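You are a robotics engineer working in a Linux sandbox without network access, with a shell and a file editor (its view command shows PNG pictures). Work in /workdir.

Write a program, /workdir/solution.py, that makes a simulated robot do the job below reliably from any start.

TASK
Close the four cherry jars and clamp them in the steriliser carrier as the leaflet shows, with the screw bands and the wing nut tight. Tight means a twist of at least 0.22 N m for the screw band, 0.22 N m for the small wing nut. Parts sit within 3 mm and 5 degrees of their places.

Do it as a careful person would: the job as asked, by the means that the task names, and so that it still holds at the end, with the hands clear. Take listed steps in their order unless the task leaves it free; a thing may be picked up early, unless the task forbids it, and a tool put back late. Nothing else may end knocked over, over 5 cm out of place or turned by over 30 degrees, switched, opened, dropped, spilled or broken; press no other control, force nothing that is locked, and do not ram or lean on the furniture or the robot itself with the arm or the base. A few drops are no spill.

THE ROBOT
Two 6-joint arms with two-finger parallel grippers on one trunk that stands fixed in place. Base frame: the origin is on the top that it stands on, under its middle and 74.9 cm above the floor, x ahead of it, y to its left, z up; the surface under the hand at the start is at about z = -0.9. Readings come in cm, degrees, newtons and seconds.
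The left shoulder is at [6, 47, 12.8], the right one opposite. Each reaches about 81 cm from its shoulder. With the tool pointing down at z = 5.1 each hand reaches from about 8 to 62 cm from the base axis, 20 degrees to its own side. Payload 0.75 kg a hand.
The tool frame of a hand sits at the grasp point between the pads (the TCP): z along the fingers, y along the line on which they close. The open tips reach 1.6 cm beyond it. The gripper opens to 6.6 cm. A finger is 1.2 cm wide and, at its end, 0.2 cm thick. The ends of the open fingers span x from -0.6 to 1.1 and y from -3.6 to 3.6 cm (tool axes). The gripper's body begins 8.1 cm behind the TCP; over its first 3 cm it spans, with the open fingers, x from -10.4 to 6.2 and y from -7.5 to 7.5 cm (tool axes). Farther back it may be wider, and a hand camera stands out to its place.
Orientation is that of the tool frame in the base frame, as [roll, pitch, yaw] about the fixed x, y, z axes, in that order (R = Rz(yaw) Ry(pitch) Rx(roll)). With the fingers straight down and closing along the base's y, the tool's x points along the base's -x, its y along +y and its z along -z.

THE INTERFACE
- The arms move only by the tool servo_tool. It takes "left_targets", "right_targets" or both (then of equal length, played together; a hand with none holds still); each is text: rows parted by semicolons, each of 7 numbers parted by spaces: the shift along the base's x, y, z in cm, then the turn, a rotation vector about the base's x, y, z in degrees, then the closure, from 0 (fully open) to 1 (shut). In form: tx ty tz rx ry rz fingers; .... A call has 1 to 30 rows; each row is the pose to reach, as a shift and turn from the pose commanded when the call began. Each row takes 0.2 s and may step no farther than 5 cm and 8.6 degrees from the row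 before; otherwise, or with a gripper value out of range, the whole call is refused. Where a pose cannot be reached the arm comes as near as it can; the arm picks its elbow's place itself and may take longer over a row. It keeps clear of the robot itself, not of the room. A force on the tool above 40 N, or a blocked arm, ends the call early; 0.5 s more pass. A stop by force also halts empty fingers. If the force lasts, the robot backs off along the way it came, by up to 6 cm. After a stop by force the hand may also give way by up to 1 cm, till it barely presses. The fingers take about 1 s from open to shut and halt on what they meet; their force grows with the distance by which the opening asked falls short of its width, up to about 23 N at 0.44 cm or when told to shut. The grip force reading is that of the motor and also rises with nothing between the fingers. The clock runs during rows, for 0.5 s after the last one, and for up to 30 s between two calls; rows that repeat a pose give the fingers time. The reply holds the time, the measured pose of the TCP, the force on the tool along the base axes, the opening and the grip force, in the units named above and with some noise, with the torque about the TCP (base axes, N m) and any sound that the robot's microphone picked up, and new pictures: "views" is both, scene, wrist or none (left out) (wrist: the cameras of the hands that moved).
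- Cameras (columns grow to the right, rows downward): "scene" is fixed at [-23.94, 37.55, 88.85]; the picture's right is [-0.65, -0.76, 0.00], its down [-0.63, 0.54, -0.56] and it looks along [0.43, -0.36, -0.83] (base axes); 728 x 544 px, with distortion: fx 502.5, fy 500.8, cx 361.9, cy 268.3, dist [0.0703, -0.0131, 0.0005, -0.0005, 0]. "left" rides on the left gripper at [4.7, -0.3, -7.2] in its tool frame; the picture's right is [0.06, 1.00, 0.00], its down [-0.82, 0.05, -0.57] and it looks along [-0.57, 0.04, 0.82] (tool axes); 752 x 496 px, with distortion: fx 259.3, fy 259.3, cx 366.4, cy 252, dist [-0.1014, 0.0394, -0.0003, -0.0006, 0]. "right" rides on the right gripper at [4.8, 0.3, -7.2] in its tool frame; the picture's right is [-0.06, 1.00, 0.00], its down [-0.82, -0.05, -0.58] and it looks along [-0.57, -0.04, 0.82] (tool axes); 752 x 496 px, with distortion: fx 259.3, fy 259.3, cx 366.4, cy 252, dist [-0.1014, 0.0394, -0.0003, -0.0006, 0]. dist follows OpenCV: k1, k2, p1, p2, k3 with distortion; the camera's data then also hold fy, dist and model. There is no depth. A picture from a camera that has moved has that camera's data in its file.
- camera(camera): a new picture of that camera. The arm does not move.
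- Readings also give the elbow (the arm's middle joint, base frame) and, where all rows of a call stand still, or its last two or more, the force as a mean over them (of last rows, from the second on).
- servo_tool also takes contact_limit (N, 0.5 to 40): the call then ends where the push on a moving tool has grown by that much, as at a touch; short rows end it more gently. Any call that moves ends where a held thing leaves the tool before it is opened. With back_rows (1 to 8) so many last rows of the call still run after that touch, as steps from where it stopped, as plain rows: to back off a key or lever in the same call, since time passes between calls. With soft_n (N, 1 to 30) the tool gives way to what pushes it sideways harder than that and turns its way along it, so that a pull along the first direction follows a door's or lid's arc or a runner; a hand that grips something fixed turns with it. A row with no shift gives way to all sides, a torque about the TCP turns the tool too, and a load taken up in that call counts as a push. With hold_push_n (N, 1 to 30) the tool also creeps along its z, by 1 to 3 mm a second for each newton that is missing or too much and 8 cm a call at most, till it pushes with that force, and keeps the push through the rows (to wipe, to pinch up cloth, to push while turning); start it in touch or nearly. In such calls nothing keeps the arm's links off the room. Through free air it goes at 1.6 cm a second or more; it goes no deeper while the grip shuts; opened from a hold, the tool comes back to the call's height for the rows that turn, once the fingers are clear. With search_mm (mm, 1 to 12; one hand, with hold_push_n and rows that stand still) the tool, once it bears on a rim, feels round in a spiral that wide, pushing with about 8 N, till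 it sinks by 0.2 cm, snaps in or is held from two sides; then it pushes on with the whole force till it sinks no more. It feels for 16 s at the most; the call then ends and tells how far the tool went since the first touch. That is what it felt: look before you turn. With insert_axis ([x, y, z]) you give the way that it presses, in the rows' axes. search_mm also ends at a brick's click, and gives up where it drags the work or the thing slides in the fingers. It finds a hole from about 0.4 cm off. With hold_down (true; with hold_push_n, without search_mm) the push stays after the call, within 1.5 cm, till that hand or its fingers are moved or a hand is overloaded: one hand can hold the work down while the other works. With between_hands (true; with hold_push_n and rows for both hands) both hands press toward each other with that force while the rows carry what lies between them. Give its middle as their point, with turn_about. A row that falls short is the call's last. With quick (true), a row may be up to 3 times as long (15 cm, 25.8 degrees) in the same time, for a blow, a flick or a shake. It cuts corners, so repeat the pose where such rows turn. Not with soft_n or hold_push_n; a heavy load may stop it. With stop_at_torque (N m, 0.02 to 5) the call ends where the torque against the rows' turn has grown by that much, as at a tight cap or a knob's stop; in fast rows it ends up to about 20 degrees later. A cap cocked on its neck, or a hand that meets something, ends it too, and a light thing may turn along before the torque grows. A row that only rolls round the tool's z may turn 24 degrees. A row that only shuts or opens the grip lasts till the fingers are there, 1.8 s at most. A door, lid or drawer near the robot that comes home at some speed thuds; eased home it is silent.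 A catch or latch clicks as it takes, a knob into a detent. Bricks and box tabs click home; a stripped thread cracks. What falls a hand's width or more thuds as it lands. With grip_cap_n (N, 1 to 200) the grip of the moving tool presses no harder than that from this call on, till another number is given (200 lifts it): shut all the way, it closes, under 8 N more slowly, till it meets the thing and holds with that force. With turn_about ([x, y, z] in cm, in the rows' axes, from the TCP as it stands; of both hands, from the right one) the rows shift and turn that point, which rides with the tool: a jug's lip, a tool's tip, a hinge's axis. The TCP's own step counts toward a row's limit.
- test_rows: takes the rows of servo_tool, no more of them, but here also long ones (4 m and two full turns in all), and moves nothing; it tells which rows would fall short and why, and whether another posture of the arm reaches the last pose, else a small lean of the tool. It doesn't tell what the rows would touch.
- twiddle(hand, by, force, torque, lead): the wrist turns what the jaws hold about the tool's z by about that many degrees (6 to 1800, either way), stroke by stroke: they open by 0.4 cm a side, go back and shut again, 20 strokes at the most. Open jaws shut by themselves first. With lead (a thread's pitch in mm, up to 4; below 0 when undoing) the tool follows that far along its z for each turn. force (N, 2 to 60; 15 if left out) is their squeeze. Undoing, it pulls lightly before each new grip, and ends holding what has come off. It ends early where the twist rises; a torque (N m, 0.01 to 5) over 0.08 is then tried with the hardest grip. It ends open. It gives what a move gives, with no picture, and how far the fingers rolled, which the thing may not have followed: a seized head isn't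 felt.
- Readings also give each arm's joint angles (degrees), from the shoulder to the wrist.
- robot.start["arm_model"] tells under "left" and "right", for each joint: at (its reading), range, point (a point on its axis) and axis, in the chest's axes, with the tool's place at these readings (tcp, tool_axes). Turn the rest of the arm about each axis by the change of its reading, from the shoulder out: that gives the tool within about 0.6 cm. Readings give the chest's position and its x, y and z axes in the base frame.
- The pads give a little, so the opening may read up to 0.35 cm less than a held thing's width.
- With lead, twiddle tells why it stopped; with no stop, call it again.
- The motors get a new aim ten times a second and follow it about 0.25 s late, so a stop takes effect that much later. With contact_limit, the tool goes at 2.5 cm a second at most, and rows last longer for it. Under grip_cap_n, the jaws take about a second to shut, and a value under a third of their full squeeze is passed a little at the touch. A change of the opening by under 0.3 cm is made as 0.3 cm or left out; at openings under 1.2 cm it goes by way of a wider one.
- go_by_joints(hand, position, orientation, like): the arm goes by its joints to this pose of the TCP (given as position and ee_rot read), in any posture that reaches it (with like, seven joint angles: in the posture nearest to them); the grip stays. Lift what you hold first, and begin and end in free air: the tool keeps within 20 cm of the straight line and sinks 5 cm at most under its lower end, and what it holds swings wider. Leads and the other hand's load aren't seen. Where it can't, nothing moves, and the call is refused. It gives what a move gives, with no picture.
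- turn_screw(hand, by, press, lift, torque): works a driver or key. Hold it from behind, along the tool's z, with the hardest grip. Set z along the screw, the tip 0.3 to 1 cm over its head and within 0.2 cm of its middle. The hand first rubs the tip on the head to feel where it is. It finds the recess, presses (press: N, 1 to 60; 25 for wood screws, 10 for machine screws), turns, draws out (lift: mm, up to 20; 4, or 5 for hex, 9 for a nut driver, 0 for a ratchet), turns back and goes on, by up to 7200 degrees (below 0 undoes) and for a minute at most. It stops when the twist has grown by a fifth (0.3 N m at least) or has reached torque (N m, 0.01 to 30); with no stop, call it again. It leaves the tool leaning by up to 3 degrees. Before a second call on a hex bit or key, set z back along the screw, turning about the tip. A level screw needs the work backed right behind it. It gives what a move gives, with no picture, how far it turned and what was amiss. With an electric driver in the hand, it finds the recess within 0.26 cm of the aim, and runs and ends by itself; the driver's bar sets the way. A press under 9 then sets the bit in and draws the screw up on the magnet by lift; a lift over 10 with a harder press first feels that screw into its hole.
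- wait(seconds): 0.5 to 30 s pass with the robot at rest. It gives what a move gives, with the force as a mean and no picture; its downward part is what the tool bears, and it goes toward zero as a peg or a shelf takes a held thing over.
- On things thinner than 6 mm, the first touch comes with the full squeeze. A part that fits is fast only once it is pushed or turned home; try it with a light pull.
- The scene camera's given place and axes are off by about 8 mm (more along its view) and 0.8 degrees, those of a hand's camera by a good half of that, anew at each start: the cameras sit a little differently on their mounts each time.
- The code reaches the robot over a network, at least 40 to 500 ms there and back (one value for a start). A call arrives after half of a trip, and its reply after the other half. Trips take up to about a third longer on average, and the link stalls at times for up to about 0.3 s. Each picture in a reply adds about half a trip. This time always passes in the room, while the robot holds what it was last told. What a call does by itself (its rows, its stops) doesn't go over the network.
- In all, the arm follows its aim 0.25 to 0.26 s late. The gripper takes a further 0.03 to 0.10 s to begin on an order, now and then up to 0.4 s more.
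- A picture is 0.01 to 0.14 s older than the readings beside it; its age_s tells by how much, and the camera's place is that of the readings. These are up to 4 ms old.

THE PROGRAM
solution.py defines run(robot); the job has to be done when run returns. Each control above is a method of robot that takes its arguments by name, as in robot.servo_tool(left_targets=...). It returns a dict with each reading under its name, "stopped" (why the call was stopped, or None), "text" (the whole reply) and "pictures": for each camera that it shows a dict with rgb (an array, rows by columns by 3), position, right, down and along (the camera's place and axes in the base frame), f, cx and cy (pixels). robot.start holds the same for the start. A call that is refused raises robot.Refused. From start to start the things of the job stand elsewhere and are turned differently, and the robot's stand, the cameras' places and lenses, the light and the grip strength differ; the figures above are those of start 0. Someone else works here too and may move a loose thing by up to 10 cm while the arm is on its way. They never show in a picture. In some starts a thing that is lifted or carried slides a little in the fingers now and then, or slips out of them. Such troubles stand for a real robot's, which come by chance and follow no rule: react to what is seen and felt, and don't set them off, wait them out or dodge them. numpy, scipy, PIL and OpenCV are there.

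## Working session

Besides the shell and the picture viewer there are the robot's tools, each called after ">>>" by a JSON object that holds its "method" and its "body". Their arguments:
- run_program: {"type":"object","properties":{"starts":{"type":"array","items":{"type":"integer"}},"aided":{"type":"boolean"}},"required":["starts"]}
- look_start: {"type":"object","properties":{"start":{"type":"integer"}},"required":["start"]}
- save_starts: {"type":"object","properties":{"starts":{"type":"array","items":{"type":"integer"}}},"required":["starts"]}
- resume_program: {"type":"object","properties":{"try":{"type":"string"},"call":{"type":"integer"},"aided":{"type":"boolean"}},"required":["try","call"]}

Start 0 reads:
clock: 0.0
left_position: [33.82, 9.55, 19.82]
left_ee_rot: [179.0, -0.8, 179.5]
left_wrist_force: [0.6, -1.1, 0.6]
left_wrist_torque: [-0.03, -0.02, -0.01]
left_grip_width: 6.6
left_finger_force: 0.2
left_joint angles: [53.4, 22.9, 0.0, 63.9, 0.1, 94.6, 52.8]
left_elbow: [16.19, 33.21, 38.11]
right_position: [31.43, -15.99, 27.13]
right_ee_rot: [-179.0, -0.9, -179.7]
right_wrist_force: [0.8, -0.8, 0.9]
right_wrist_torque: [-0.02, 0.02, 0.01]
right_grip_width: 6.6
right_finger_force: 0.0
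right_joint angles: [50.6, 10.2, 0.0, 68.6, 0.0, 102.6, 50.3]
right_elbow: [13.12, -38.39, 41.3]
chest position: [-0.0, 0.0, 12.8]
chest axes: [[1.0, 0.0, 0.0], [0.0, 1.0, 0.0], [0.0, 0.0, 1.0]]
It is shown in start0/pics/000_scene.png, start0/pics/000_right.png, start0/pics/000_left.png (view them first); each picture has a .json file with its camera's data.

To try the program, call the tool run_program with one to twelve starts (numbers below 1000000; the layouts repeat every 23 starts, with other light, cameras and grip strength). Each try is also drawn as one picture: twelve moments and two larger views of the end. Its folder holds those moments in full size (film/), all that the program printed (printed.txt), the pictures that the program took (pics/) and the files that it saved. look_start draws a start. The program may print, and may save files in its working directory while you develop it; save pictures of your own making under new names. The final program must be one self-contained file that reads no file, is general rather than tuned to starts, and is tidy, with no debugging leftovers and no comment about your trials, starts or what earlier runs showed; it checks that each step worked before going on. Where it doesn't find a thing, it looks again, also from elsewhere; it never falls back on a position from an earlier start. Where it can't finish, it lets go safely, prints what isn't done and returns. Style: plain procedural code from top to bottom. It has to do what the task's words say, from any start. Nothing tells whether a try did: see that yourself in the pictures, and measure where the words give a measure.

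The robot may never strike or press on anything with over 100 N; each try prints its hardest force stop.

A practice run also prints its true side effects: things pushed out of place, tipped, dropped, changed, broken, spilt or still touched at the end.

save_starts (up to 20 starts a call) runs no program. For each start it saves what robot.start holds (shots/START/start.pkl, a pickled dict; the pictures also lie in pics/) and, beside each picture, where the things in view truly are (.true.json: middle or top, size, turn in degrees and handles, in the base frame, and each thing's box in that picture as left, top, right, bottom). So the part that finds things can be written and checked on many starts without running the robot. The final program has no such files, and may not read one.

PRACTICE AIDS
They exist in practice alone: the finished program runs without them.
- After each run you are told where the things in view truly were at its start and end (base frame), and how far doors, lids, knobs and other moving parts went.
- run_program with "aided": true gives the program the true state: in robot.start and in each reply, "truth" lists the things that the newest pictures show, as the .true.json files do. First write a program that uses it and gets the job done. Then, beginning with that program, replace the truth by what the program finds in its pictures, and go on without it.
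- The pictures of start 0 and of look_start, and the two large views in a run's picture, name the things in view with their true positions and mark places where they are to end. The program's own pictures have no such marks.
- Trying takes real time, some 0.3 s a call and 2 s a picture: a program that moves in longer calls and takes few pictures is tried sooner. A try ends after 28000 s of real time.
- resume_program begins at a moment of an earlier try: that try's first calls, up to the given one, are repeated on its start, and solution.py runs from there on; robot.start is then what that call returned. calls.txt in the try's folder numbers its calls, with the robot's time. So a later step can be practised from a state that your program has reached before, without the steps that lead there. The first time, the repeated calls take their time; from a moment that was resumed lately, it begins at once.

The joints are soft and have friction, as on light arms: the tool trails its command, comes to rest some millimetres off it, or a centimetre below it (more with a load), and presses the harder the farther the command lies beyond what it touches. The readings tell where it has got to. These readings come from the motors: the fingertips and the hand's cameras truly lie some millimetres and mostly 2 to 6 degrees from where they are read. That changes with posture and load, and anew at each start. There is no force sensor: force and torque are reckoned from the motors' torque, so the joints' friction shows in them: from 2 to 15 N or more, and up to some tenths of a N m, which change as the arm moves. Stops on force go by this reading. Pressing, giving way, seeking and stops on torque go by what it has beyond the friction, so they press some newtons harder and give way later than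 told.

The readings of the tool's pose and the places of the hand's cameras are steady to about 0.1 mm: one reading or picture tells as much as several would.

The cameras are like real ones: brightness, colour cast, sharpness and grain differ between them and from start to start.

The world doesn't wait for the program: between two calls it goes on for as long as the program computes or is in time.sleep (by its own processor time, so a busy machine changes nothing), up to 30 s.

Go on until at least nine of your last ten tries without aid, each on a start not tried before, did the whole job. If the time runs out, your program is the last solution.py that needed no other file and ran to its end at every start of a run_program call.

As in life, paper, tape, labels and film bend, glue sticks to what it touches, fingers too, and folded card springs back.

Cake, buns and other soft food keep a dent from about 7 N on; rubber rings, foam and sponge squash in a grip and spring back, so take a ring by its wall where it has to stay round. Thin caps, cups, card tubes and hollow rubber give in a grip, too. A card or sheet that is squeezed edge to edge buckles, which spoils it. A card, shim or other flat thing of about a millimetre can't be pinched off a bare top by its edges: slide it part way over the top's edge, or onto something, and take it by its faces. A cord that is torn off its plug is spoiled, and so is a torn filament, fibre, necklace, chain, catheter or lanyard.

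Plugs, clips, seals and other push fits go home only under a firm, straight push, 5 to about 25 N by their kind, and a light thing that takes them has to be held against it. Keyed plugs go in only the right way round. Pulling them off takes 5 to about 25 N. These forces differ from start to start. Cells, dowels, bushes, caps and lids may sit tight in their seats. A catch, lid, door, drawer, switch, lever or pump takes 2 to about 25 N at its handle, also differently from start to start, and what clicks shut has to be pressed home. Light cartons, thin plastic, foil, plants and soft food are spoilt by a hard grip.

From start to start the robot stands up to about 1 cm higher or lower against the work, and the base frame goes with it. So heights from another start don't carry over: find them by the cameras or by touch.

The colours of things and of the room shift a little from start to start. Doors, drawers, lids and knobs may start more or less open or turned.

```bash
cd /workdir; ls -laR . | head -50; cat start0/pics/*.json; nproc; free -g; python3 -c "import cv2, numpy, scipy; print(cv2.__version__, numpy.__version__, scipy.__version__)"
```

```text
.:
total 16
drwxr-xr-x  4 agent agent 4096 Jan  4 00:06 .
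drwxr-xr-x 22 root  root  4096 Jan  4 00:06 ..
drwxr-xr-x  2 agent agent 4096 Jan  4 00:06 pics
drwxr-xr-x  3 agent agent 4096 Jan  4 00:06 start0

./pics:
total 8
drwxr-xr-x 2 agent agent 4096 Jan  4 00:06 .
drwxr-xr-x 4 agent agent 4096 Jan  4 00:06 ..

./start0:
total 12
drwxr-xr-x 3 agent agent 4096 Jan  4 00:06 .
drwxr-xr-x 4 agent agent 4096 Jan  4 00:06 ..
drwxr-xr-x 2 agent agent 4096 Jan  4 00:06 pics

./start0/pics:
total 1580
drwxr-xr-x 2 agent agent   4096 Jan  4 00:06 .
drwxr-xr-x 3 agent agent   4096 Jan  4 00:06 ..
-rw-r--r-- 1 agent agent    274 Jan  1  1970 000_left.json
-rw-r--r-- 1 agent agent 478499 Jan  1  1970 000_left.png
-rw-r--r-- 1 agent agent    277 Jan  1  1970 000_right.json
-rw-r--r-- 1 agent agent 502456 Jan  1  1970 000_right.png
-rw-r--r-- 1 agent agent    274 Jan  1  1970 000_scene.json
-rw-r--r-- 1 agent agent 611999 Jan  1  1970 000_scene.png
{"position": [29.27, 9.14, 27.07], "right": [-0.0498, 0.9986, 0.0167], "down": [0.8262, 0.0319, 0.5625], "along": [0.5613, 0.0418, -0.8265], "f": 259.3, "cx": 366.4, "cy": 252.0, "fy": 259.3, "dist": [-0.1014, 0.0394, -0.0003, -0.0006, 0], "model": "radial", "age_s": 0.029}{"position": [26.92, -15.51, 34.23], "right": [0.0555, 0.9982, -0.0215], "down": [0.8264, -0.0339, 0.562], "along": [0.5603, -0.0489, -0.8268], "f": 259.3, "cx": 366.4, "cy": 252.0, "fy": 259.3, "dist": [-0.1014, 0.0394, -0.0003, -0.0006, 0], "model": "radial", "age_s": 0.029}{"position": [-23.94, 37.55, 88.85], "right": [-0.6474, -0.7621, 0.0], "down": [-0.632, 0.5368, -0.5589], "along": [0.426, -0.3619, -0.8292], "f": 502.5, "cx": 361.9, "cy": 268.3, "fy": 500.8, "dist": [0.0703, -0.0131, 0.0005, -0.0005, 0], "model": "radial", "age_s": 0.104}2
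               total        used        free      shared  buff/cache   available
Mem:               3           0           3           0           0           3
Swap:              0           0           0
4.12.0 2.3.5 1.16.1
```

View /workdir/start0/pics/000_scene.png

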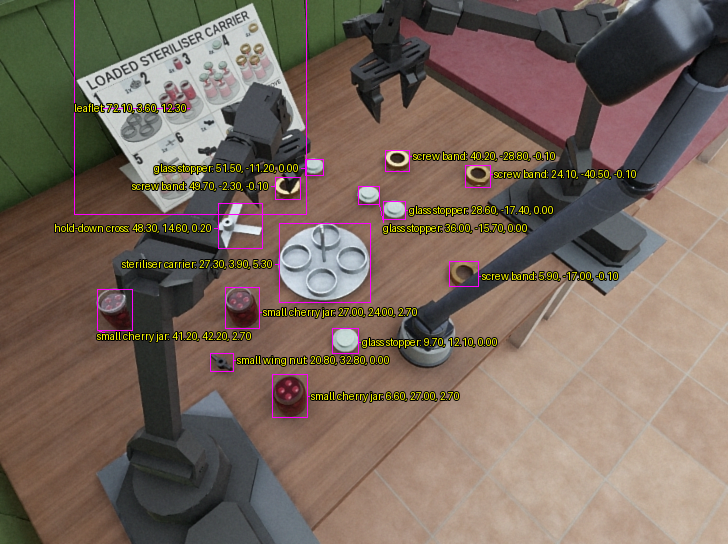

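View /workdir/start0/pics/000_right.png

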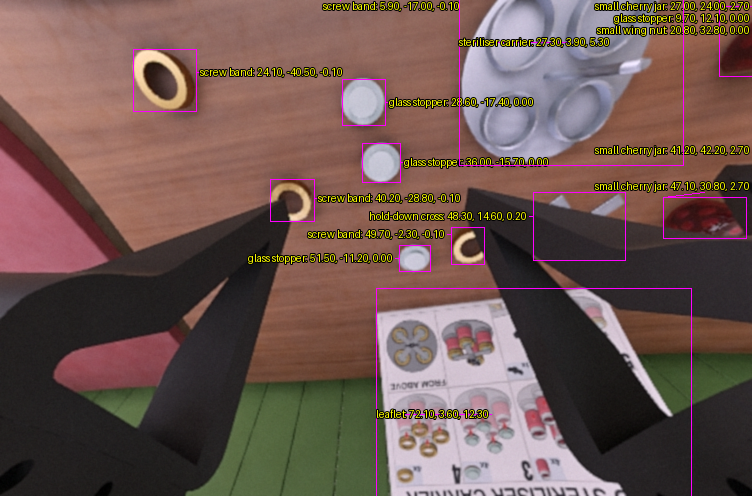

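View /workdir/start0/pics/000_left.png

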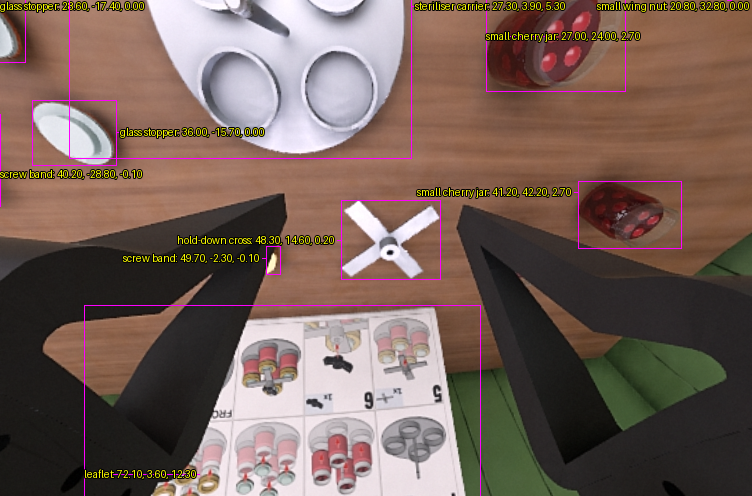

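>>> {"method": "save_starts", "body": {"starts": [0,1,2,3,4,5,6,7,8,9,10,11]}}

```text
shots/0: start.pkl, pics/000_scene.true.json, pics/000_right.true.json, pics/000_left.true.json
shots/1: start.pkl, pics/000_scene.true.json, pics/000_right.true.json, pics/000_left.true.json
shots/2: start.pkl, pics/000_scene.true.json, pics/000_right.true.json, pics/000_left.true.json
shots/3: start.pkl, pics/000_scene.true.json, pics/000_right.true.json, pics/000_left.true.json
shots/4: start.pkl, pics/000_scene.true.json, pics/000_right.true.json, pics/000_left.true.json
start 5: the simulator could not run this start; take another
shots/6: start.pkl, pics/000_scene.true.json, pics/000_right.true.json, pics/000_left.true.json
shots/7: start.pkl, pics/000_scene.true.json, pics/000_right.true.json, pics/000_left.true.json
shots/8: start.pkl, pics/000_scene.true.json, pics/000_right.true.json, pics/000_left.true.json
shots/9: start.pkl, pics/000_scene.true.json, pics/000_right.true.json, pics/000_left.true.json
shots/10: start.pkl, pics/000_scene.true.json, pics/000_right.true.json, pics/000_left.true.json
shots/11: start.pkl, pics/000_scene.true.json, pics/000_right.true.json, pics/000_left.true.json
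```

```bash
cd /workdir; ls -R shots/0; cat shots/0/pics/000_scene.true.json; echo; python3 -c "
import pickle
d=pickle.load(open('shots/0/start.pkl','rb'))
for k,v in d.items():
    if k=='pictures':
        for c,p in v.items(): print(c,{a:(b if a!='rgb' else b.shape) for a,b in p.items()})
    else: print(k,':',v)
"
```

```text
shots/0:
pics
start.pkl

shots/0/pics:
000_left.json
000_left.png
000_left.true.json
000_right.json
000_right.png
000_right.true.json
000_scene.json
000_scene.png
000_scene.true.json
{"time_s": 0.0, "things": [{"name": "small cherry jar", "centre": [27.0, 24.0, 2.7], "size": [5.6, 5.6, 7.2], "yaw": -29.0, "tilt": 0, "foot_top_z": [-0.9, 6.3], "box": [225, 287, 259, 328]}, {"name": "glass stopper", "centre": [9.7, 12.1, 0.0], "size": [5.0, 5.0, 1.9], "yaw": 5.0, "tilt": 0, "foot_top_z": [-0.9, 1.0], "box": [332, 328, 358, 353]}, {"name": "small cherry jar", "centre": [41.2, 42.2, 2.7], "size": [5.6, 5.6, 7.2], "yaw": 117.0, "tilt": 0, "foot_top_z": [-0.9, 6.3], "box": [97, 289, 132, 330]}, {"name": "glass stopper", "centre": [51.5, -11.2, 0.0], "size": [5.0, 5.0, 1.9], "yaw": 162.0, "tilt": 0, "foot_top_z": [-0.9, 1.0], "box": [305, 159, 323, 175]}, {"name": "small cherry jar", "centre": [47.1, 30.8, 2.7], "size": [5.6, 5.6, 7.2], "yaw": 66.0, "tilt": 0, "foot_top_z": [-0.9, 6.3]}, {"name": "glass stopper", "centre": [36.0, -15.7, 0.0], "size": [5.0, 5.0, 1.9], "yaw": -10.0, "tilt": 0, "foot_top_z": [-0.9, 1.0], "box": [358, 186, 379, 204]}, {"name": "small cherry jar", "centre": [6.6, 27.0, 2.7], "size": [5.6, 5.6, 7.2], "yaw": -125.0, "tilt": 0, "foot_top_z": [-0.9, 6.3], "box": [272, 374, 307, 417]}, {"name": "glass stopper", "centre": [28.6, -17.4, 0.0], "size": [5.0, 5.0, 1.9], "yaw": -96.0, "tilt": 0, "foot_top_z": [-0.9, 1.0], "box": [383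, 201, 405, 219]}, {"name": "hold-down cross", "centre": [48.3, 14.6, 0.2], "size": [14.4, 14.4, 2.2], "yaw": -48.0, "tilt": 0, "foot_top_z": [-0.9, 1.3], "box": [218, 203, 262, 248]}, {"name": "screw band", "centre": [24.1, -40.5, -0.1], "size": [5.8, 5.8, 1.6], "yaw": -132.0, "tilt": 0, "foot_top_z": [-0.9, 0.7], "box": [465, 165, 490, 187]}, {"name": "screw band", "centre": [5.9, -17.0, -0.1], "size": [5.8, 5.8, 1.6], "yaw": -101.0, "tilt": 0, "foot_top_z": [-0.9, 0.7], "box": [449, 261, 478, 286]}, {"name": "screw band", "centre": [49.7, -2.3, -0.1], "size": [5.8, 5.8, 1.6], "yaw": 10.0, "tilt": 0, "foot_top_z": [-0.9, 0.7], "box": [275, 177, 300, 199]}, {"name": "screw band", "centre": [40.2, -28.8, -0.1], "size": [5.8, 5.8, 1.6], "yaw": -85.0, "tilt": 0, "foot_top_z": [-0.9, 0.7], "box": [385, 150, 409, 171]}, {"name": "small wing nut", "centre": [20.8, 32.8, 0.0], "size": [5.4, 1.8, 1.8], "yaw": 16.0, "tilt": 0, "foot_top_z": [-0.9, 0.9], "box": [210, 353, 233, 371]}, {"name": "steriliser carrier", "centre": [27.3, 3.9, 5.3], "size": [19.5, 19.5, 12.5], "yaw": -87.0, "tilt": 0, "foot_top_z": [-0.9, 11.6], "box": [279, 223, 370, 302]}, {"name": "leaflet", "centre": [72.1, 3.6, 12.3], "size": [42.0, 19.3, 26.5], "yaw": -85.0, "tilt": 0, "foot_top_z": [-0.9, 25.6], "box": [74, -1, 306, 214]}]}
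stopped : None
text : clock: 0.0
left_position: [33.82, 9.55, 19.82]
left_ee_rot: [179.0, -0.8, 179.5]
left_wrist_force: [0.6, -1.1, 0.6]
left_wrist_torque: [-0.03, -0.02, -0.01]
left_grip_width: 6.6
left_finger_force: 0.2
left_joint angles: [53.4, 22.9, 0.0, 63.9, 0.1, 94.6, 52.8]
left_elbow: [16.19, 33.21, 38.11]
right_position: [31.43, -15.99, 27.13]
right_ee_rot: [-179.0, -0.9, -179.7]
right_wrist_force: [0.8, -0.8, 0.9]
right_wrist_torque: [-0.02, 0.02, 0.01]
right_grip_width: 6.6
right_finger_force: 0.0
right_joint angles: [50.6, 10.2, 0.0, 68.6, 0.0, 102.6, 50.3]
right_elbow: [13.12, -38.39, 41.3]
chest position: [-0.0, 0.0, 12.8]
chest axes: [[1.0, 0.0, 0.0], [0.0, 1.0, 0.0], [0.0, 0.0, 1.0]]
clock : 0.0
left_position : [33.82, 9.55, 19.82]
left_ee_rot : [179.0, -0.8, 179.5]
left_wrist_force : [0.6, -1.1, 0.6]
left_wrist_torque : [-0.03, -0.02, -0.01]
left_grip_width : 6.6
left_finger_force : 0.2
left_joint angles : [53.4, 22.9, 0.0, 63.9, 0.1, 94.6, 52.8]
left_elbow : [16.19, 33.21, 38.11]
right_position : [31.43, -15.99, 27.13]
right_ee_rot : [-179.0, -0.9, -179.7]
right_wrist_force : [0.8, -0.8, 0.9]
right_wrist_torque : [-0.02, 0.02, 0.01]
right_grip_width : 6.6
right_finger_force : 0.0
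right_joint angles : [50.6, 10.2, 0.0, 68.6, 0.0, 102.6, 50.3]
right_elbow : [13.12, -38.39, 41.3]
chest position : [-0.0, 0.0, 12.8]
chest axes : [[1.0, 0.0, 0.0], [0.0, 1.0, 0.0], [0.0, 0.0, 1.0]]
scene {'position': array([-23.94,  37.55,  88.85]), 'right': array([-0.6474, -0.7621,  0.    ]), 'down': array([-0.632 ,  0.5368, -0.5589]), 'along': array([ 0.426 , -0.3619, -0.8292]), 'f': 502.5, 'cx': 361.9, 'cy': 268.3, 'fy': 500.8, 'dist': array([ 0.0703, -0.0131,  0.0005, -0.0005,  0.    ]), 'model': 'radial', 'age_s': 0.104, 'rgb': (544, 728, 3)}
right {'position': array([ 26.92, -15.51,  34.23]), 'right': array([ 0.0555,  0.9982, -0.0215]), 'down': array([ 0.8264, -0.0339,  0.562 ]), 'along': array([ 0.5603, -0.0489, -0.8268]), 'f': 259.3, 'cx': 366.4, 'cy': 252.0, 'fy': 259.3, 'dist': array([-0.1014,  0.0394, -0.0003, -0.0006,  0.    ]), 'model': 'radial', 'age_s': 0.029, 'rgb': (496, 752, 3)}
left {'position': array([29.27,  9.14, 27.07]), 'right': array([-0.0498,  0.9986,  0.0167]), 'down': array([0.8262, 0.0319, 0.5625]), 'along': array([ 0.5613,  0.0418, -0.8265]), 'f': 259.3, 'cx': 366.4, 'cy': 252.0, 'fy': 259.3, 'dist': array([-0.1014,  0.0394, -0.0003, -0.0006,  0.    ]), 'model': 'radial', 'age_s': 0.029, 'rgb': (496, 752, 3)}
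arm_model : {'left': {'at': [53.38, 22.92, 0.0, 63.88, 0.08, 94.56, 52.84], 'range': [[-175.0, 175.0], [-104.0, 70.0], [0.0, 0.0], [2.0, 178.0], [-175.0, 175.0], [-105.0, 126.0], [-175.0, 175.0]], 'point': [[6.0, 47.0, -4.8], [6.0, 47.0, 0.0], [6.0, 47.0, 0.0], [16.24, 33.22, 25.32], [28.15, 17.19, 26.43], [34.11, 9.18, 26.99], [33.95, 9.37, 16.52]], 'axis': [[0.0, 0.0, -1.0], [0.8026, 0.5965, 0.0], [0.0, 0.0, 0.0], [0.8026, 0.5965, 0.0], [-0.5956, 0.8013, -0.0557], [0.8026, 0.5965, -0.0014], [0.0153, -0.0183, 0.9997]], 'slides': [False, False, False, False, False, False, False], 'tcp': [33.81, 9.55, 7.02], 'tool_axes': [[-0.9999, 0.0086, 0.0147], [0.0089, 0.9998, 0.0181], [-0.0145, 0.0183, -0.9997]]}, 'right': {'at': [50.64, 10.19, 0.0, 68.61, 0.05, 102.59, 50.31], 'range': [[-175.0, 175.0], [-104.0, 70.0], [0.0, 0.0], [2.0, 178.0], [-175.0, 175.0], [-105.0, 126.0], [-175.0, 175.0]], 'point': [[6.0, -47.0, -4.8], [6.0, -47.0, 0.0], [6.0, -47.0, 0.0], [13.08, -38.37, 28.48], [25.53, -23.2, 32.36], [31.75, -15.61, 34.3], [31.58, -15.81, 23.83]], 'axis': [[0.0, 0.0, 1.0], [-0.7731, 0.6343, 0.0], [0.0, 0.0, 0.0], [-0.7731, 0.6343, 0.0], [0.6222, 0.7584, 0.1942], [-0.7732, 0.6341, 0.0008], [-0.0161, -0.0183, -0.9997]], 'slides': [False, False, False, False, False, False, False], 'tcp': [31.43, -15.98, 14.34], 'tool_axes': [[-0.9999, -0.0049, 0.0154], [-0.0052, 0.9998, -0.0182], [-0.0153, -0.0183, -0.9997]]}}
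```

```bash
cd /workdir; mkdir -p dev v; python3 -c "
import cv2, numpy as np
ims=[cv2.imread(f'shots/{i}/pics/000_scene.png') for i in [0,1,2,3,4,6]]
cv2.imwrite('v/a.png', np.vstack([np.hstack(ims[:2]),np.hstack(ims[2:4]),np.hstack(ims[4:6])]))
"
python3 -c "
import json,pickle
for i in [0,1,2,3,4,6,7,8,9,10,11]:
    t=json.load(open(f'shots/{i}/pics/000_scene.true.json'))['things']
    d=pickle.load(open(f'shots/{i}/start.pkl','rb'))
    print(i, d['left_position'], d['right_position'], d['pictures']['scene']['position'], d['pictures']['scene']['f'], d['pictures']['left']['f'])
    for n in sorted(set(x['name'] for x in t)):
        xs=[x for x in t if x['name']==n]
        print('   ',n,xs[0]['size'],xs[0]['foot_top_z'],[(x['centre'][0],x['centre'][1],x['yaw'] if len(xs)==1 else x['tilt']) for x in xs])
" | head -60
```

```text
0 [33.82, 9.55, 19.82] [31.43, -15.99, 27.13] [-23.94  37.55  88.85] 502.5 259.3
    glass stopper [5.0, 5.0, 1.9] [-0.9, 1.0] [(9.7, 12.1, 0), (51.5, -11.2, 0), (36.0, -15.7, 0), (28.6, -17.4, 0)]
    hold-down cross [14.4, 14.4, 2.2] [-0.9, 1.3] [(48.3, 14.6, -48.0)]
    leaflet [42.0, 19.3, 26.5] [-0.9, 25.6] [(72.1, 3.6, -85.0)]
    screw band [5.8, 5.8, 1.6] [-0.9, 0.7] [(24.1, -40.5, 0), (5.9, -17.0, 0), (49.7, -2.3, 0), (40.2, -28.8, 0)]
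    small cherry jar [5.6, 5.6, 7.2] [-0.9, 6.3] [(27.0, 24.0, 0), (41.2, 42.2, 0), (47.1, 30.8, 0), (6.6, 27.0, 0)]
    small wing nut [5.4, 1.8, 1.8] [-0.9, 0.9] [(20.8, 32.8, 16.0)]
    steriliser carrier [19.5, 19.5, 12.5] [-0.9, 11.6] [(27.3, 3.9, -87.0)]
1 [28.04, 7.01, 26.41] [35.7, -21.45, 22.49] [ -24.48 -134.22  111.89] 725.3 259.3
    glass stopper [5.0, 5.0, 1.9] [-0.5, 1.4] [(13.5, -10.2, 0), (10.0, -21.4, 0), (43.2, -6.3, 0), (34.1, -29.2, 0)]
    hold-down cross [14.4, 14.4, 2.2] [-0.5, 1.7] [(45.0, 21.7, -90.0)]
    leaflet [42.0, 19.3, 26.5] [-0.5, 26.0] [(68.4, 6.8, -80.0)]
    screw band [5.8, 5.8, 1.6] [-0.5, 1.1] [(17.2, -37.1, 0), (32.4, -8.8, 0), (24.0, -11.5, 0), (33.1, -20.4, 0)]
    small cherry jar [5.6, 5.6, 7.2] [-0.5, 6.7] [(43.1, 3.7, 0), (9.0, 26.5, 0), (-3.8, 30.2, 0), (25.6, 35.5, 0)]
    small wing nut [5.4, 1.8, 1.8] [-0.5, 1.3] [(20.9, 21.8, -151.0)]
    steriliser carrier [19.5, 19.5, 12.5] [-0.5, 12.0] [(24.0, 6.2, -85.0)]
2 [34.73, 5.76, 20.19] [29.9, -18.93, 26.89] [  -9.47 -105.28  145.76] 725.3 259.3
    glass stopper [5.0, 5.0, 1.9] [-0.5, 1.4] [(35.1, -32.0, 0), (3.2, -17.0, 0), (59.3, 7.7, 0), (53.4, -26.0, 0)]
    hold-down cross [14.4, 14.4, 2.2] [-0.5, 1.7] [(53.8, 26.4, 95.0)]
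    leaflet [42.0, 19.3, 26.5] [-0.5, 26.0] [(75.1, 17.7, -85.0)]
    screw band [5.8, 5.8, 1.6] [-0.5, 1.1] [(26.9, -21.7, 0), (16.0, -27.3, 0), (39.2, -10.6, 0), (43.5, -25.4, 0)]
    small cherry jar [5.6, 5.6, 7.2] [-0.5, 6.7] [(10.0, 2.8, 0), (31.4, 42.1, 0), (48.8, 5.1, 0), (20.8, 21.0, 0)]
    small wing nut [5.4, 1.8, 1.8] [-0.5, 1.3] [(38.7, 23.3, 136.0)]
    steriliser carrier [19.5, 19.5, 12.5] [-0.5, 12.0] [(31.0, 5.1, -87.0)]
3 [33.03, 12.29, 19.98] [26.61, -10.78, 20.04] [ 22.67 -51.85  89.5 ] 524.9 259.3
    glass stopper [5.0, 5.0, 1.9] [-0.8, 1.1] [(36.3, -32.9, 0), (10.8, -17.0, 0), (49.7, -13.7, 0), (30.9, -23.7, 0)]
    hold-down cross [14.4, 14.4, 2.2] [-0.8, 1.4] [(52.8, 15.1, 78.0)]
    screw band [5.8, 5.8, 1.6] [-0.8, 0.8] [(22.0, -23.1, 0), (13.2, -27.1, 0), (32.7, -13.5, 0), (50.3, -23.5, 0)]
    small cherry jar [5.6, 5.6, 7.2] [-0.8, 6.4] [(25.1, 25.2, 0), (34.7, 26.1, 0), (46.8, -4.2, 0), (47.1, 30.7, 0)]
    small wing nut [5.4, 1.8, 1.8] [-0.8, 1.0] [(8.1, 30.4, -126.0)]
    steriliser carrier [19.5, 19.5, 12.5] [-0.8, 11.7] [(30.1, 2.4, -95.0)]
4 [32.58, 13.65, 22.83] [41.88, -27.08, 20.45] [-17.18 -55.11  70.45] 618.5 259.3
    glass stopper [5.0, 5.0, 1.9] [-0.4, 1.5] [(24.6, -11.4, 0), (11.4, -11.3, 0), (30.4, -33.5, 0), (54.7, -7.3, 0)]
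    hold-down cross [14.4, 14.4, 2.2] [-0.4, 1.8] [(39.3, 30.1, 124.0)]
    leaflet [42.0, 19.3, 26.5] [-0.4, 26.1] [(71.8, 4.4, -93.0)]
    screw band [5.8, 5.8, 1.6] [-0.4, 1.2] [(23.3, -21.2, 0), (43.6, -10.3, 0), (49.6, 4.3, 0), (33.6, -10.3, 0)]
    small cherry jar [5.6, 5.6, 7.2] [-0.4, 6.8] [(9.9, 3.9, 0), (17.1, 36.2, 0), (21.8, 24.1, 0), (12.8, 22.4, 0)]
    small wing nut [5.4, 1.8, 1.8] [-0.4, 1.4] [(35.6, 43.3, 179.0)]
    steriliser carrier [19.5, 19.5, 12.5] [-0.4, 12.1] [(29.1, 7.9, -85.0)]
6 [31.65, 15.77, 25.61] [36.11, -20.61, 20.81] [-18.62 -32.84  94.02] 567.7 259.3
    glass stopper [5.0, 5.0, 1.9] [-0.1, 1.8] [(8.4, -24.7, 0), (38.8, -30.7, 0), (44.7, -3.0, 0), (2.1, -14.2, 0)]
    hold-down cross [14.4, 14.4, 2.2] [-0.1, 2.1] [(39.2, 44.4, -22.0)]
    leaflet [42.0, 19.3, 26.5] [-0.1, 26.5] [(70.3, 15.3, -99.0)]
    screw band [5.8, 5.8, 1.6] [-0.1, 1.6] [(48.2, -18.7, 0), (20.2, -24.6, 0), (26.5, -14.5, 0), (47.5, 9.0, 0)]
    small cherry jar [5.6, 5.6, 7.2] [-0.1, 7.1] [(8.2, 7.9, 0), (23.8, 41.7, 0), (30.9, 29.5, 0), (9.1, 22.2, 0)]
    small wing nut [5.4, 1.8, 1.8] [-0.1, 1.7] [(33.9, 21.7, 23.0)]
    steriliser carrier [19.5, 19.5, 12.5] [-0.1, 12.5] [(29.7, 6.9, -96.0)]
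7 [31.13, 16.76, 24.52] [39.5, -46.87, 23.89] [-11.36 -56.58  87.78] 533.7 259.3
    glass stopper [5.0, 5.0, 1.9] [-0.8, 1.1] [(9.2, 12.9, 0), (22.0, -24.7, 0), (52.4, -3.6, 0), (59.8, -12.2, 0)]
    hold-down cross [14.4, 14.4, 2.2] [-0.8, 1.4] [(54.2, 26.5, -171.0)]
    screw band [5.8, 5.8, 1.6] [-0.8, 0.9] [(54.9, -23.4, 0), (36.6, -30.7, 0), (32.6, -13.0, 0), (46.6, -14.1, 0)]
    small cherry jar [5.6, 5.6, 7.2] [-0.8, 6.4] [(5.4, 25.6, 0), (18.6, 39.0, 0), (37.2, 21.9, 0), (43.2, 39.7, 0)]
    small wing nut [5.4, 1.8, 1.8] [-0.8, 1.0] [(25.0, 28.4, 95.0)]
    steriliser carrier [19.5, 19.5, 12.5] [-0.8, 11.8] [(32.0, 6.3, -83.0)]
8 [34.0, 9.16, 20.45] [36.82, -19.45, 20.56] [-66.9  -81.66 137.44] 725.3 259.3
    glass stopper [5.0, 5.0, 1.9] [-0.3, 1.6] [(9.0, -13.1, 0), (25.8, -24.0, 0), (35.8, -21.2, 0), (6.9, -22.2, 0)]
    hold-down cross [14.4, 14.4, 2.2] [-0.3, 1.9] [(40.0, 26.4, -56.0)]
    leaflet [42.0, 19.3, 26.5] [-0.3, 26.3] [(70.6, -6.1, -100.0)]
    screw band [5.8, 5.8, 1.6] [-0.3, 1.3] [(33.6, -38.5, 0), (17.9, -33.3, 0), (23.7, -15.4, 0), (43.2, -10.9, 0)]
    small cherry jar [5.6, 5.6, 7.2] [-0.3, 6.9] [(23.8, 46.0, 0), (24.6, 31.1, 0), (46.9, 0.6, 0), (17.9, 16.1, 0)]
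```

View /workdir/v/a.png

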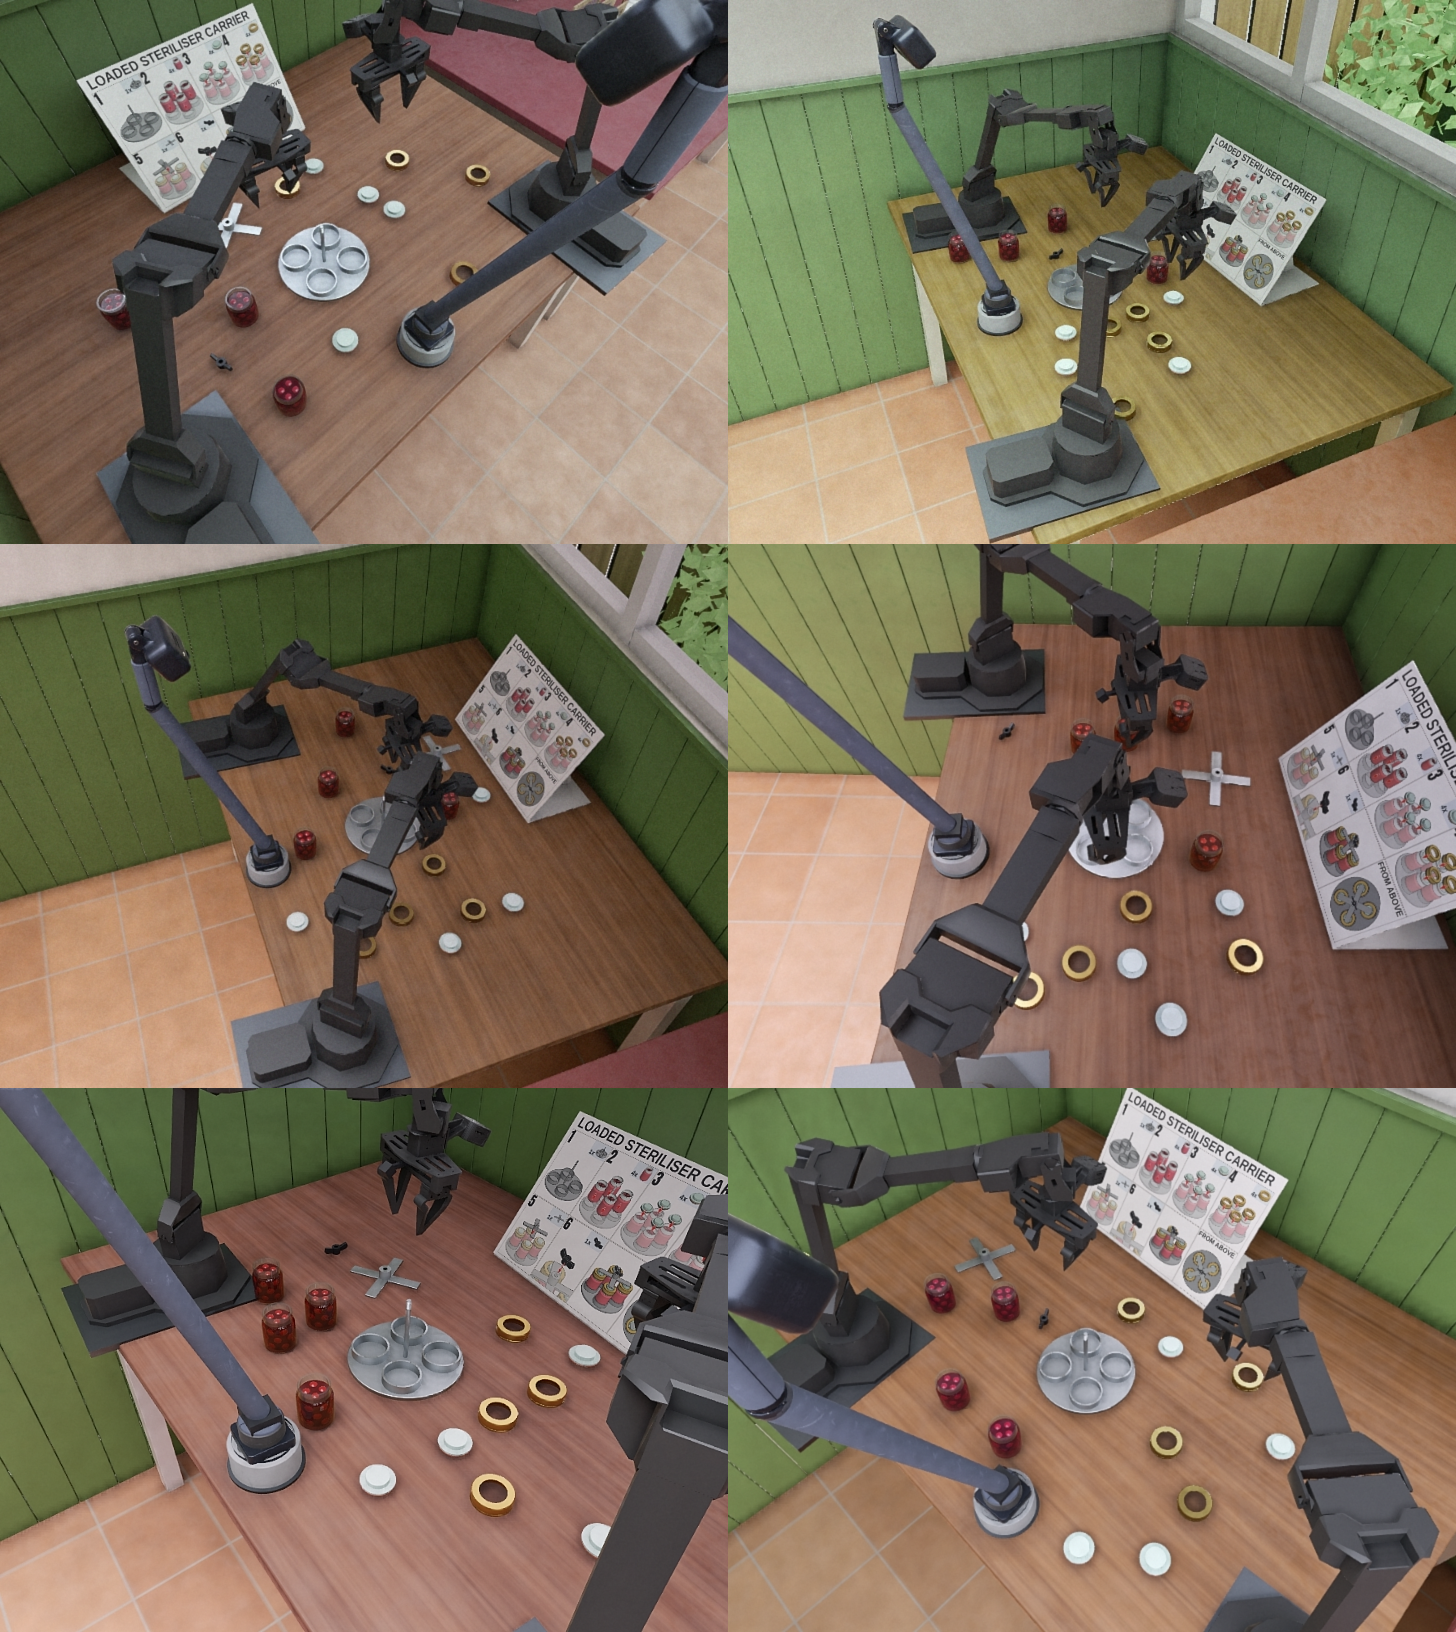

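>>> {"method": "save_starts", "body": {"starts": [12,13,14,15,16,17,18,19,20,21,22,28]}}

```text
shots/12: start.pkl, pics/000_scene.true.json, pics/000_right.true.json, pics/000_left.true.json
shots/13: start.pkl, pics/000_scene.true.json, pics/000_right.true.json, pics/000_left.true.json
shots/14: start.pkl, pics/000_scene.true.json, pics/000_right.true.json, pics/000_left.true.json
shots/15: start.pkl, pics/000_scene.true.json, pics/000_right.true.json, pics/000_left.true.json
shots/16: start.pkl, pics/000_scene.true.json, pics/000_right.true.json, pics/000_left.true.json
shots/17: start.pkl, pics/000_scene.true.json, pics/000_right.true.json, pics/000_left.true.json
shots/18: start.pkl, pics/000_scene.true.json, pics/000_right.true.json, pics/000_left.true.json
shots/19: start.pkl, pics/000_scene.true.json, pics/000_right.true.json, pics/000_left.true.json
shots/20: start.pkl, pics/000_scene.true.json, pics/000_right.true.json, pics/000_left.true.json
shots/21: start.pkl, pics/000_scene.true.json, pics/000_right.true.json, pics/000_left.true.json
shots/22: start.pkl, pics/000_scene.true.json, pics/000_right.true.json, pics/000_left.true.json
start 28: the simulator could not run this start; take another
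```

```bash
cd /workdir; cat > dev/common.py <<'E'
import json,pickle,glob,os
import numpy as np
def things(i):
    out={}
    for c in ('scene','left','right'):
        for x in json.load(open(f'/workdir/shots/{i}/pics/000_{c}.true.json'))['things']:
            out[(x['name'],tuple(x['centre']))]=x
    return list(out.values())
def start(i): return pickle.load(open(f'/workdir/shots/{i}/start.pkl','rb'))
IDS=sorted(int(os.path.basename(p)) for p in glob.glob('/workdir/shots/*') if os.path.exists(p+'/start.pkl'))
E
cd dev; python3 -c "
from common import *
import cv2
im=np.full((900,1300,3),255,np.uint8)
col={'glass stopper':(255,150,0),'hold-down cross':(0,160,0),'screw band':(0,190,230),'small cherry jar':(0,0,255),'small wing nut':(0,0,0),'steriliser carrier':(150,150,150),'leaflet':(255,0,255)}
P=lambda x,y:(int(650-y*10),int(800-x*10))
for g in range(-60,90,10):
    cv2.line(im,P(g,-65),P(g,65),(220,220,220)); cv2.line(im,P(-10,g),P(80,g),(220,220,220))
    cv2.putText(im,str(g),P(g,64),0,.5,(0,0,0)); cv2.putText(im,str(g),P(-9,g),0,.5,(0,0,0))
for i in IDS:
    t=things(i); d=start(i)
    c=[x for x in t if x['name']=='steriliser carrier'][0]
    pts=np.array([x['centre'][:2] for x in t if x['name']!='leaflet'])
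    D=np.linalg.norm(pts[:,None]-pts[None],axis=2)+np.eye(len(pts))*99
    print(i,len(t),c['centre'],c['yaw'],c['foot_top_z'],set(x['name'] for x in t)-set(col),round(D.min(),1),d['left_position'],d['right_position'],d['left_ee_rot'],d['right_ee_rot'],d['pictures']['left']['position'],d['pictures']['scene']['position'])
    for x in t:
        cv2.circle(im,P(*x['centre'][:2]),6,col[x['name']],-1)
for p in [(0,0),(6,47),(6,-47)]: cv2.circle(im,P(*p),50,(0,0,0),2)
cv2.imwrite('../v/a.png',im)
print(set((x['name'],tuple(x['size'])) for i in IDS for x in things(i)))
"
```

```text
0 16 [27.3, 3.9, 5.3] -87.0 [-0.9, 11.6] set() 7.6 [33.82, 9.55, 19.82] [31.43, -15.99, 27.13] [179.0, -0.8, 179.5] [-179.0, -0.9, -179.7] [29.27  9.14 27.07] [-23.94  37.55  88.85]
1 16 [24.0, 6.2, 5.7] -85.0 [-0.5, 12.0] set() 8.8 [28.04, 7.01, 26.41] [35.7, -21.45, 22.49] [178.8, -0.7, 179.7] [-179.2, -0.9, -179.5] [23.63  6.57 33.37] [ -24.48 -134.22  111.89]
2 16 [31.0, 5.1, 5.8] -87.0 [-0.5, 12.0] set() 9.9 [34.73, 5.76, 20.19] [29.9, -18.93, 26.89] [178.9, -0.8, 179.5] [-179.0, -0.8, -179.7] [30.17  5.33 27.43] [  -9.47 -105.28  145.76]
3 15 [30.1, 2.4, 5.4] -95.0 [-0.8, 11.7] set() 8.9 [33.03, 12.29, 19.98] [26.61, -10.78, 20.04] [178.9, -0.8, 179.6] [-178.9, -0.7, -179.5] [28.48 11.84 27.2 ] [ 22.67 -51.85  89.5 ]
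4 16 [29.1, 7.9, 5.8] -85.0 [-0.4, 12.1] set() 9.1 [32.58, 13.65, 22.83] [41.88, -27.08, 20.45] [179.0, -0.8, 179.7] [-179.4, -1.1, -179.8] [28.05 13.21 30.06] [-17.18 -55.11  70.45]
6 16 [29.7, 6.9, 6.2] -96.0 [-0.1, 12.5] set() 8.4 [31.65, 15.77, 25.61] [36.11, -20.61, 20.81] [179.0, -0.8, 179.8] [-179.3, -1.1, -179.6] [27.1  15.34 32.86] [-18.62 -32.84  94.02]
7 15 [32.0, 6.3, 5.5] -83.0 [-0.8, 11.8] set() 11.3 [31.13, 16.76, 24.52] [39.5, -46.87, 23.89] [179.1, -0.8, 179.7] [-179.8, -1.0, 180.0] [26.58 16.34 31.76] [-11.36 -56.58  87.78]
8 16 [27.0, -0.7, 6.0] -93.0 [-0.3, 12.3] set() 8.9 [34.0, 9.16, 20.45] [36.82, -19.45, 20.56] [178.9, -0.9, 179.7] [-179.2, -0.9, -179.6] [29.45  8.73 27.7 ] [-66.9  -81.66 137.44]
9 16 [30.4, 7.3, 5.8] -89.0 [-0.4, 12.1] set() 9.0 [37.5, 18.23, 20.33] [33.89, -8.91, 20.31] [179.1, -1.1, 179.7] [-179.0, -0.9, -179.5] [33.01 17.84 27.61] [ -38.64 -125.09  102.6 ]
10 16 [32.9, 2.5, 5.8] -96.0 [-0.4, 12.1] set() 10.1 [33.74, 10.22, 20.35] [37.06, -26.64, 24.36] [179.0, -0.7, 179.6] [-179.3, -1.0, -179.8] [29.17  9.79 27.59] [-24.37 -69.74 119.49]
11 16 [27.8, 2.7, 5.9] -88.0 [-0.3, 12.2] set() 8.4 [37.52, 18.26, 20.53] [32.58, -13.31, 20.53] [179.2, -0.9, 179.7] [-179.1, -0.8, -179.5] [32.95 17.87 27.78] [-18.69  51.4   82.61]
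12 16 [28.6, 8.9, 5.8] -96.0 [-0.5, 12.0] set() 10.2 [36.66, 19.86, 20.28] [34.14, -8.09, 20.21] [179.1, -1.0, 179.8] [-178.9, -0.8, -179.4] [32.16 19.46 27.55] [ -4.31 -53.61  84.21]
13 16 [29.0, 2.0, 6.1] -84.0 [-0.1, 12.4] set() 8.3 [34.88, 4.61, 20.53] [35.04, -22.67, 20.78] [178.8, -0.7, 179.5] [-179.3, -1.0, -179.8] [30.32  4.16 27.77] [  12.7  -100.32   98.82]
14 16 [29.5, 10.1, 5.7] -92.0 [-0.6, 11.9] set() 9.3 [33.19, 11.81, 20.17] [37.25, -18.88, 20.21] [179.0, -0.9, 179.6] [-179.3, -0.9, -179.7] [28.65 11.37 27.39] [-19.47 -42.17  88.81]
15 16 [27.6, -2.6, 6.1] -91.0 [-0.2, 12.4] set() 8.1 [35.15, 2.92, 20.85] [35.08, -35.85, 29.41] [179.4, -0.4, 179.6] [-179.6, -0.9, -179.8] [30.54  2.55 28.08] [-36.38 -54.49  74.06]
16 16 [28.4, -3.2, 5.7] -94.0 [-0.6, 12.0] set() 8.6 [34.63, 6.46, 20.14] [35.83, -21.39, 20.32] [178.8, -0.8, 179.6] [-179.2, -0.9, -179.7] [30.09  6.   27.35] [-18.13 -65.6  120.68]
17 16 [28.8, 0.7, 5.6] -87.0 [-0.7, 11.9] set() 8.6 [32.91, 12.9, 26.52] [31.71, -15.29, 20.24] [179.0, -0.9, 179.7] [-179.1, -0.8, -179.4] [28.37 12.49 33.79] [-26.78 -70.06 114.68]
18 16 [31.6, 4.5, 5.5] -91.0 [-0.7, 11.8] set() 11.0 [33.03, 12.39, 20.09] [32.15, -14.28, 20.11] [179.0, -0.8, 179.7] [-179.1, -0.8, -179.6] [28.47 11.96 27.31] [-37.16 -54.64 111.63]
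19 16 [32.3, -1.0, 6.1] -84.0 [-0.2, 12.3] set() 9.3 [34.31, 8.03, 20.51] [33.24, -25.21, 20.74] [178.9, -0.8, 179.6] [-179.3, -0.9, -179.8] [29.74  7.57 27.76] [ 16.86 -62.61  80.01]
20 15 [31.2, 5.8, 5.8] -93.0 [-0.5, 12.1] set() 10.5 [33.12, 12.06, 20.37] [29.53, -19.5, 30.66] [178.9, -0.8, 179.6] [-179.1, -1.0, -179.8] [28.57 11.64 27.59] [ -0.46 -73.46  63.45]Traceback (most recent call last):
  File "<string>", line 12, in <module>
    c=[x for x in t if x['name']=='steriliser carrier'][0]
      ~~~~~~~~~~~~~~~~~~~~~~~~~~~~~~~~~~~~~~~~~~~~~~~~~^^^
IndexError: list index out of range
```

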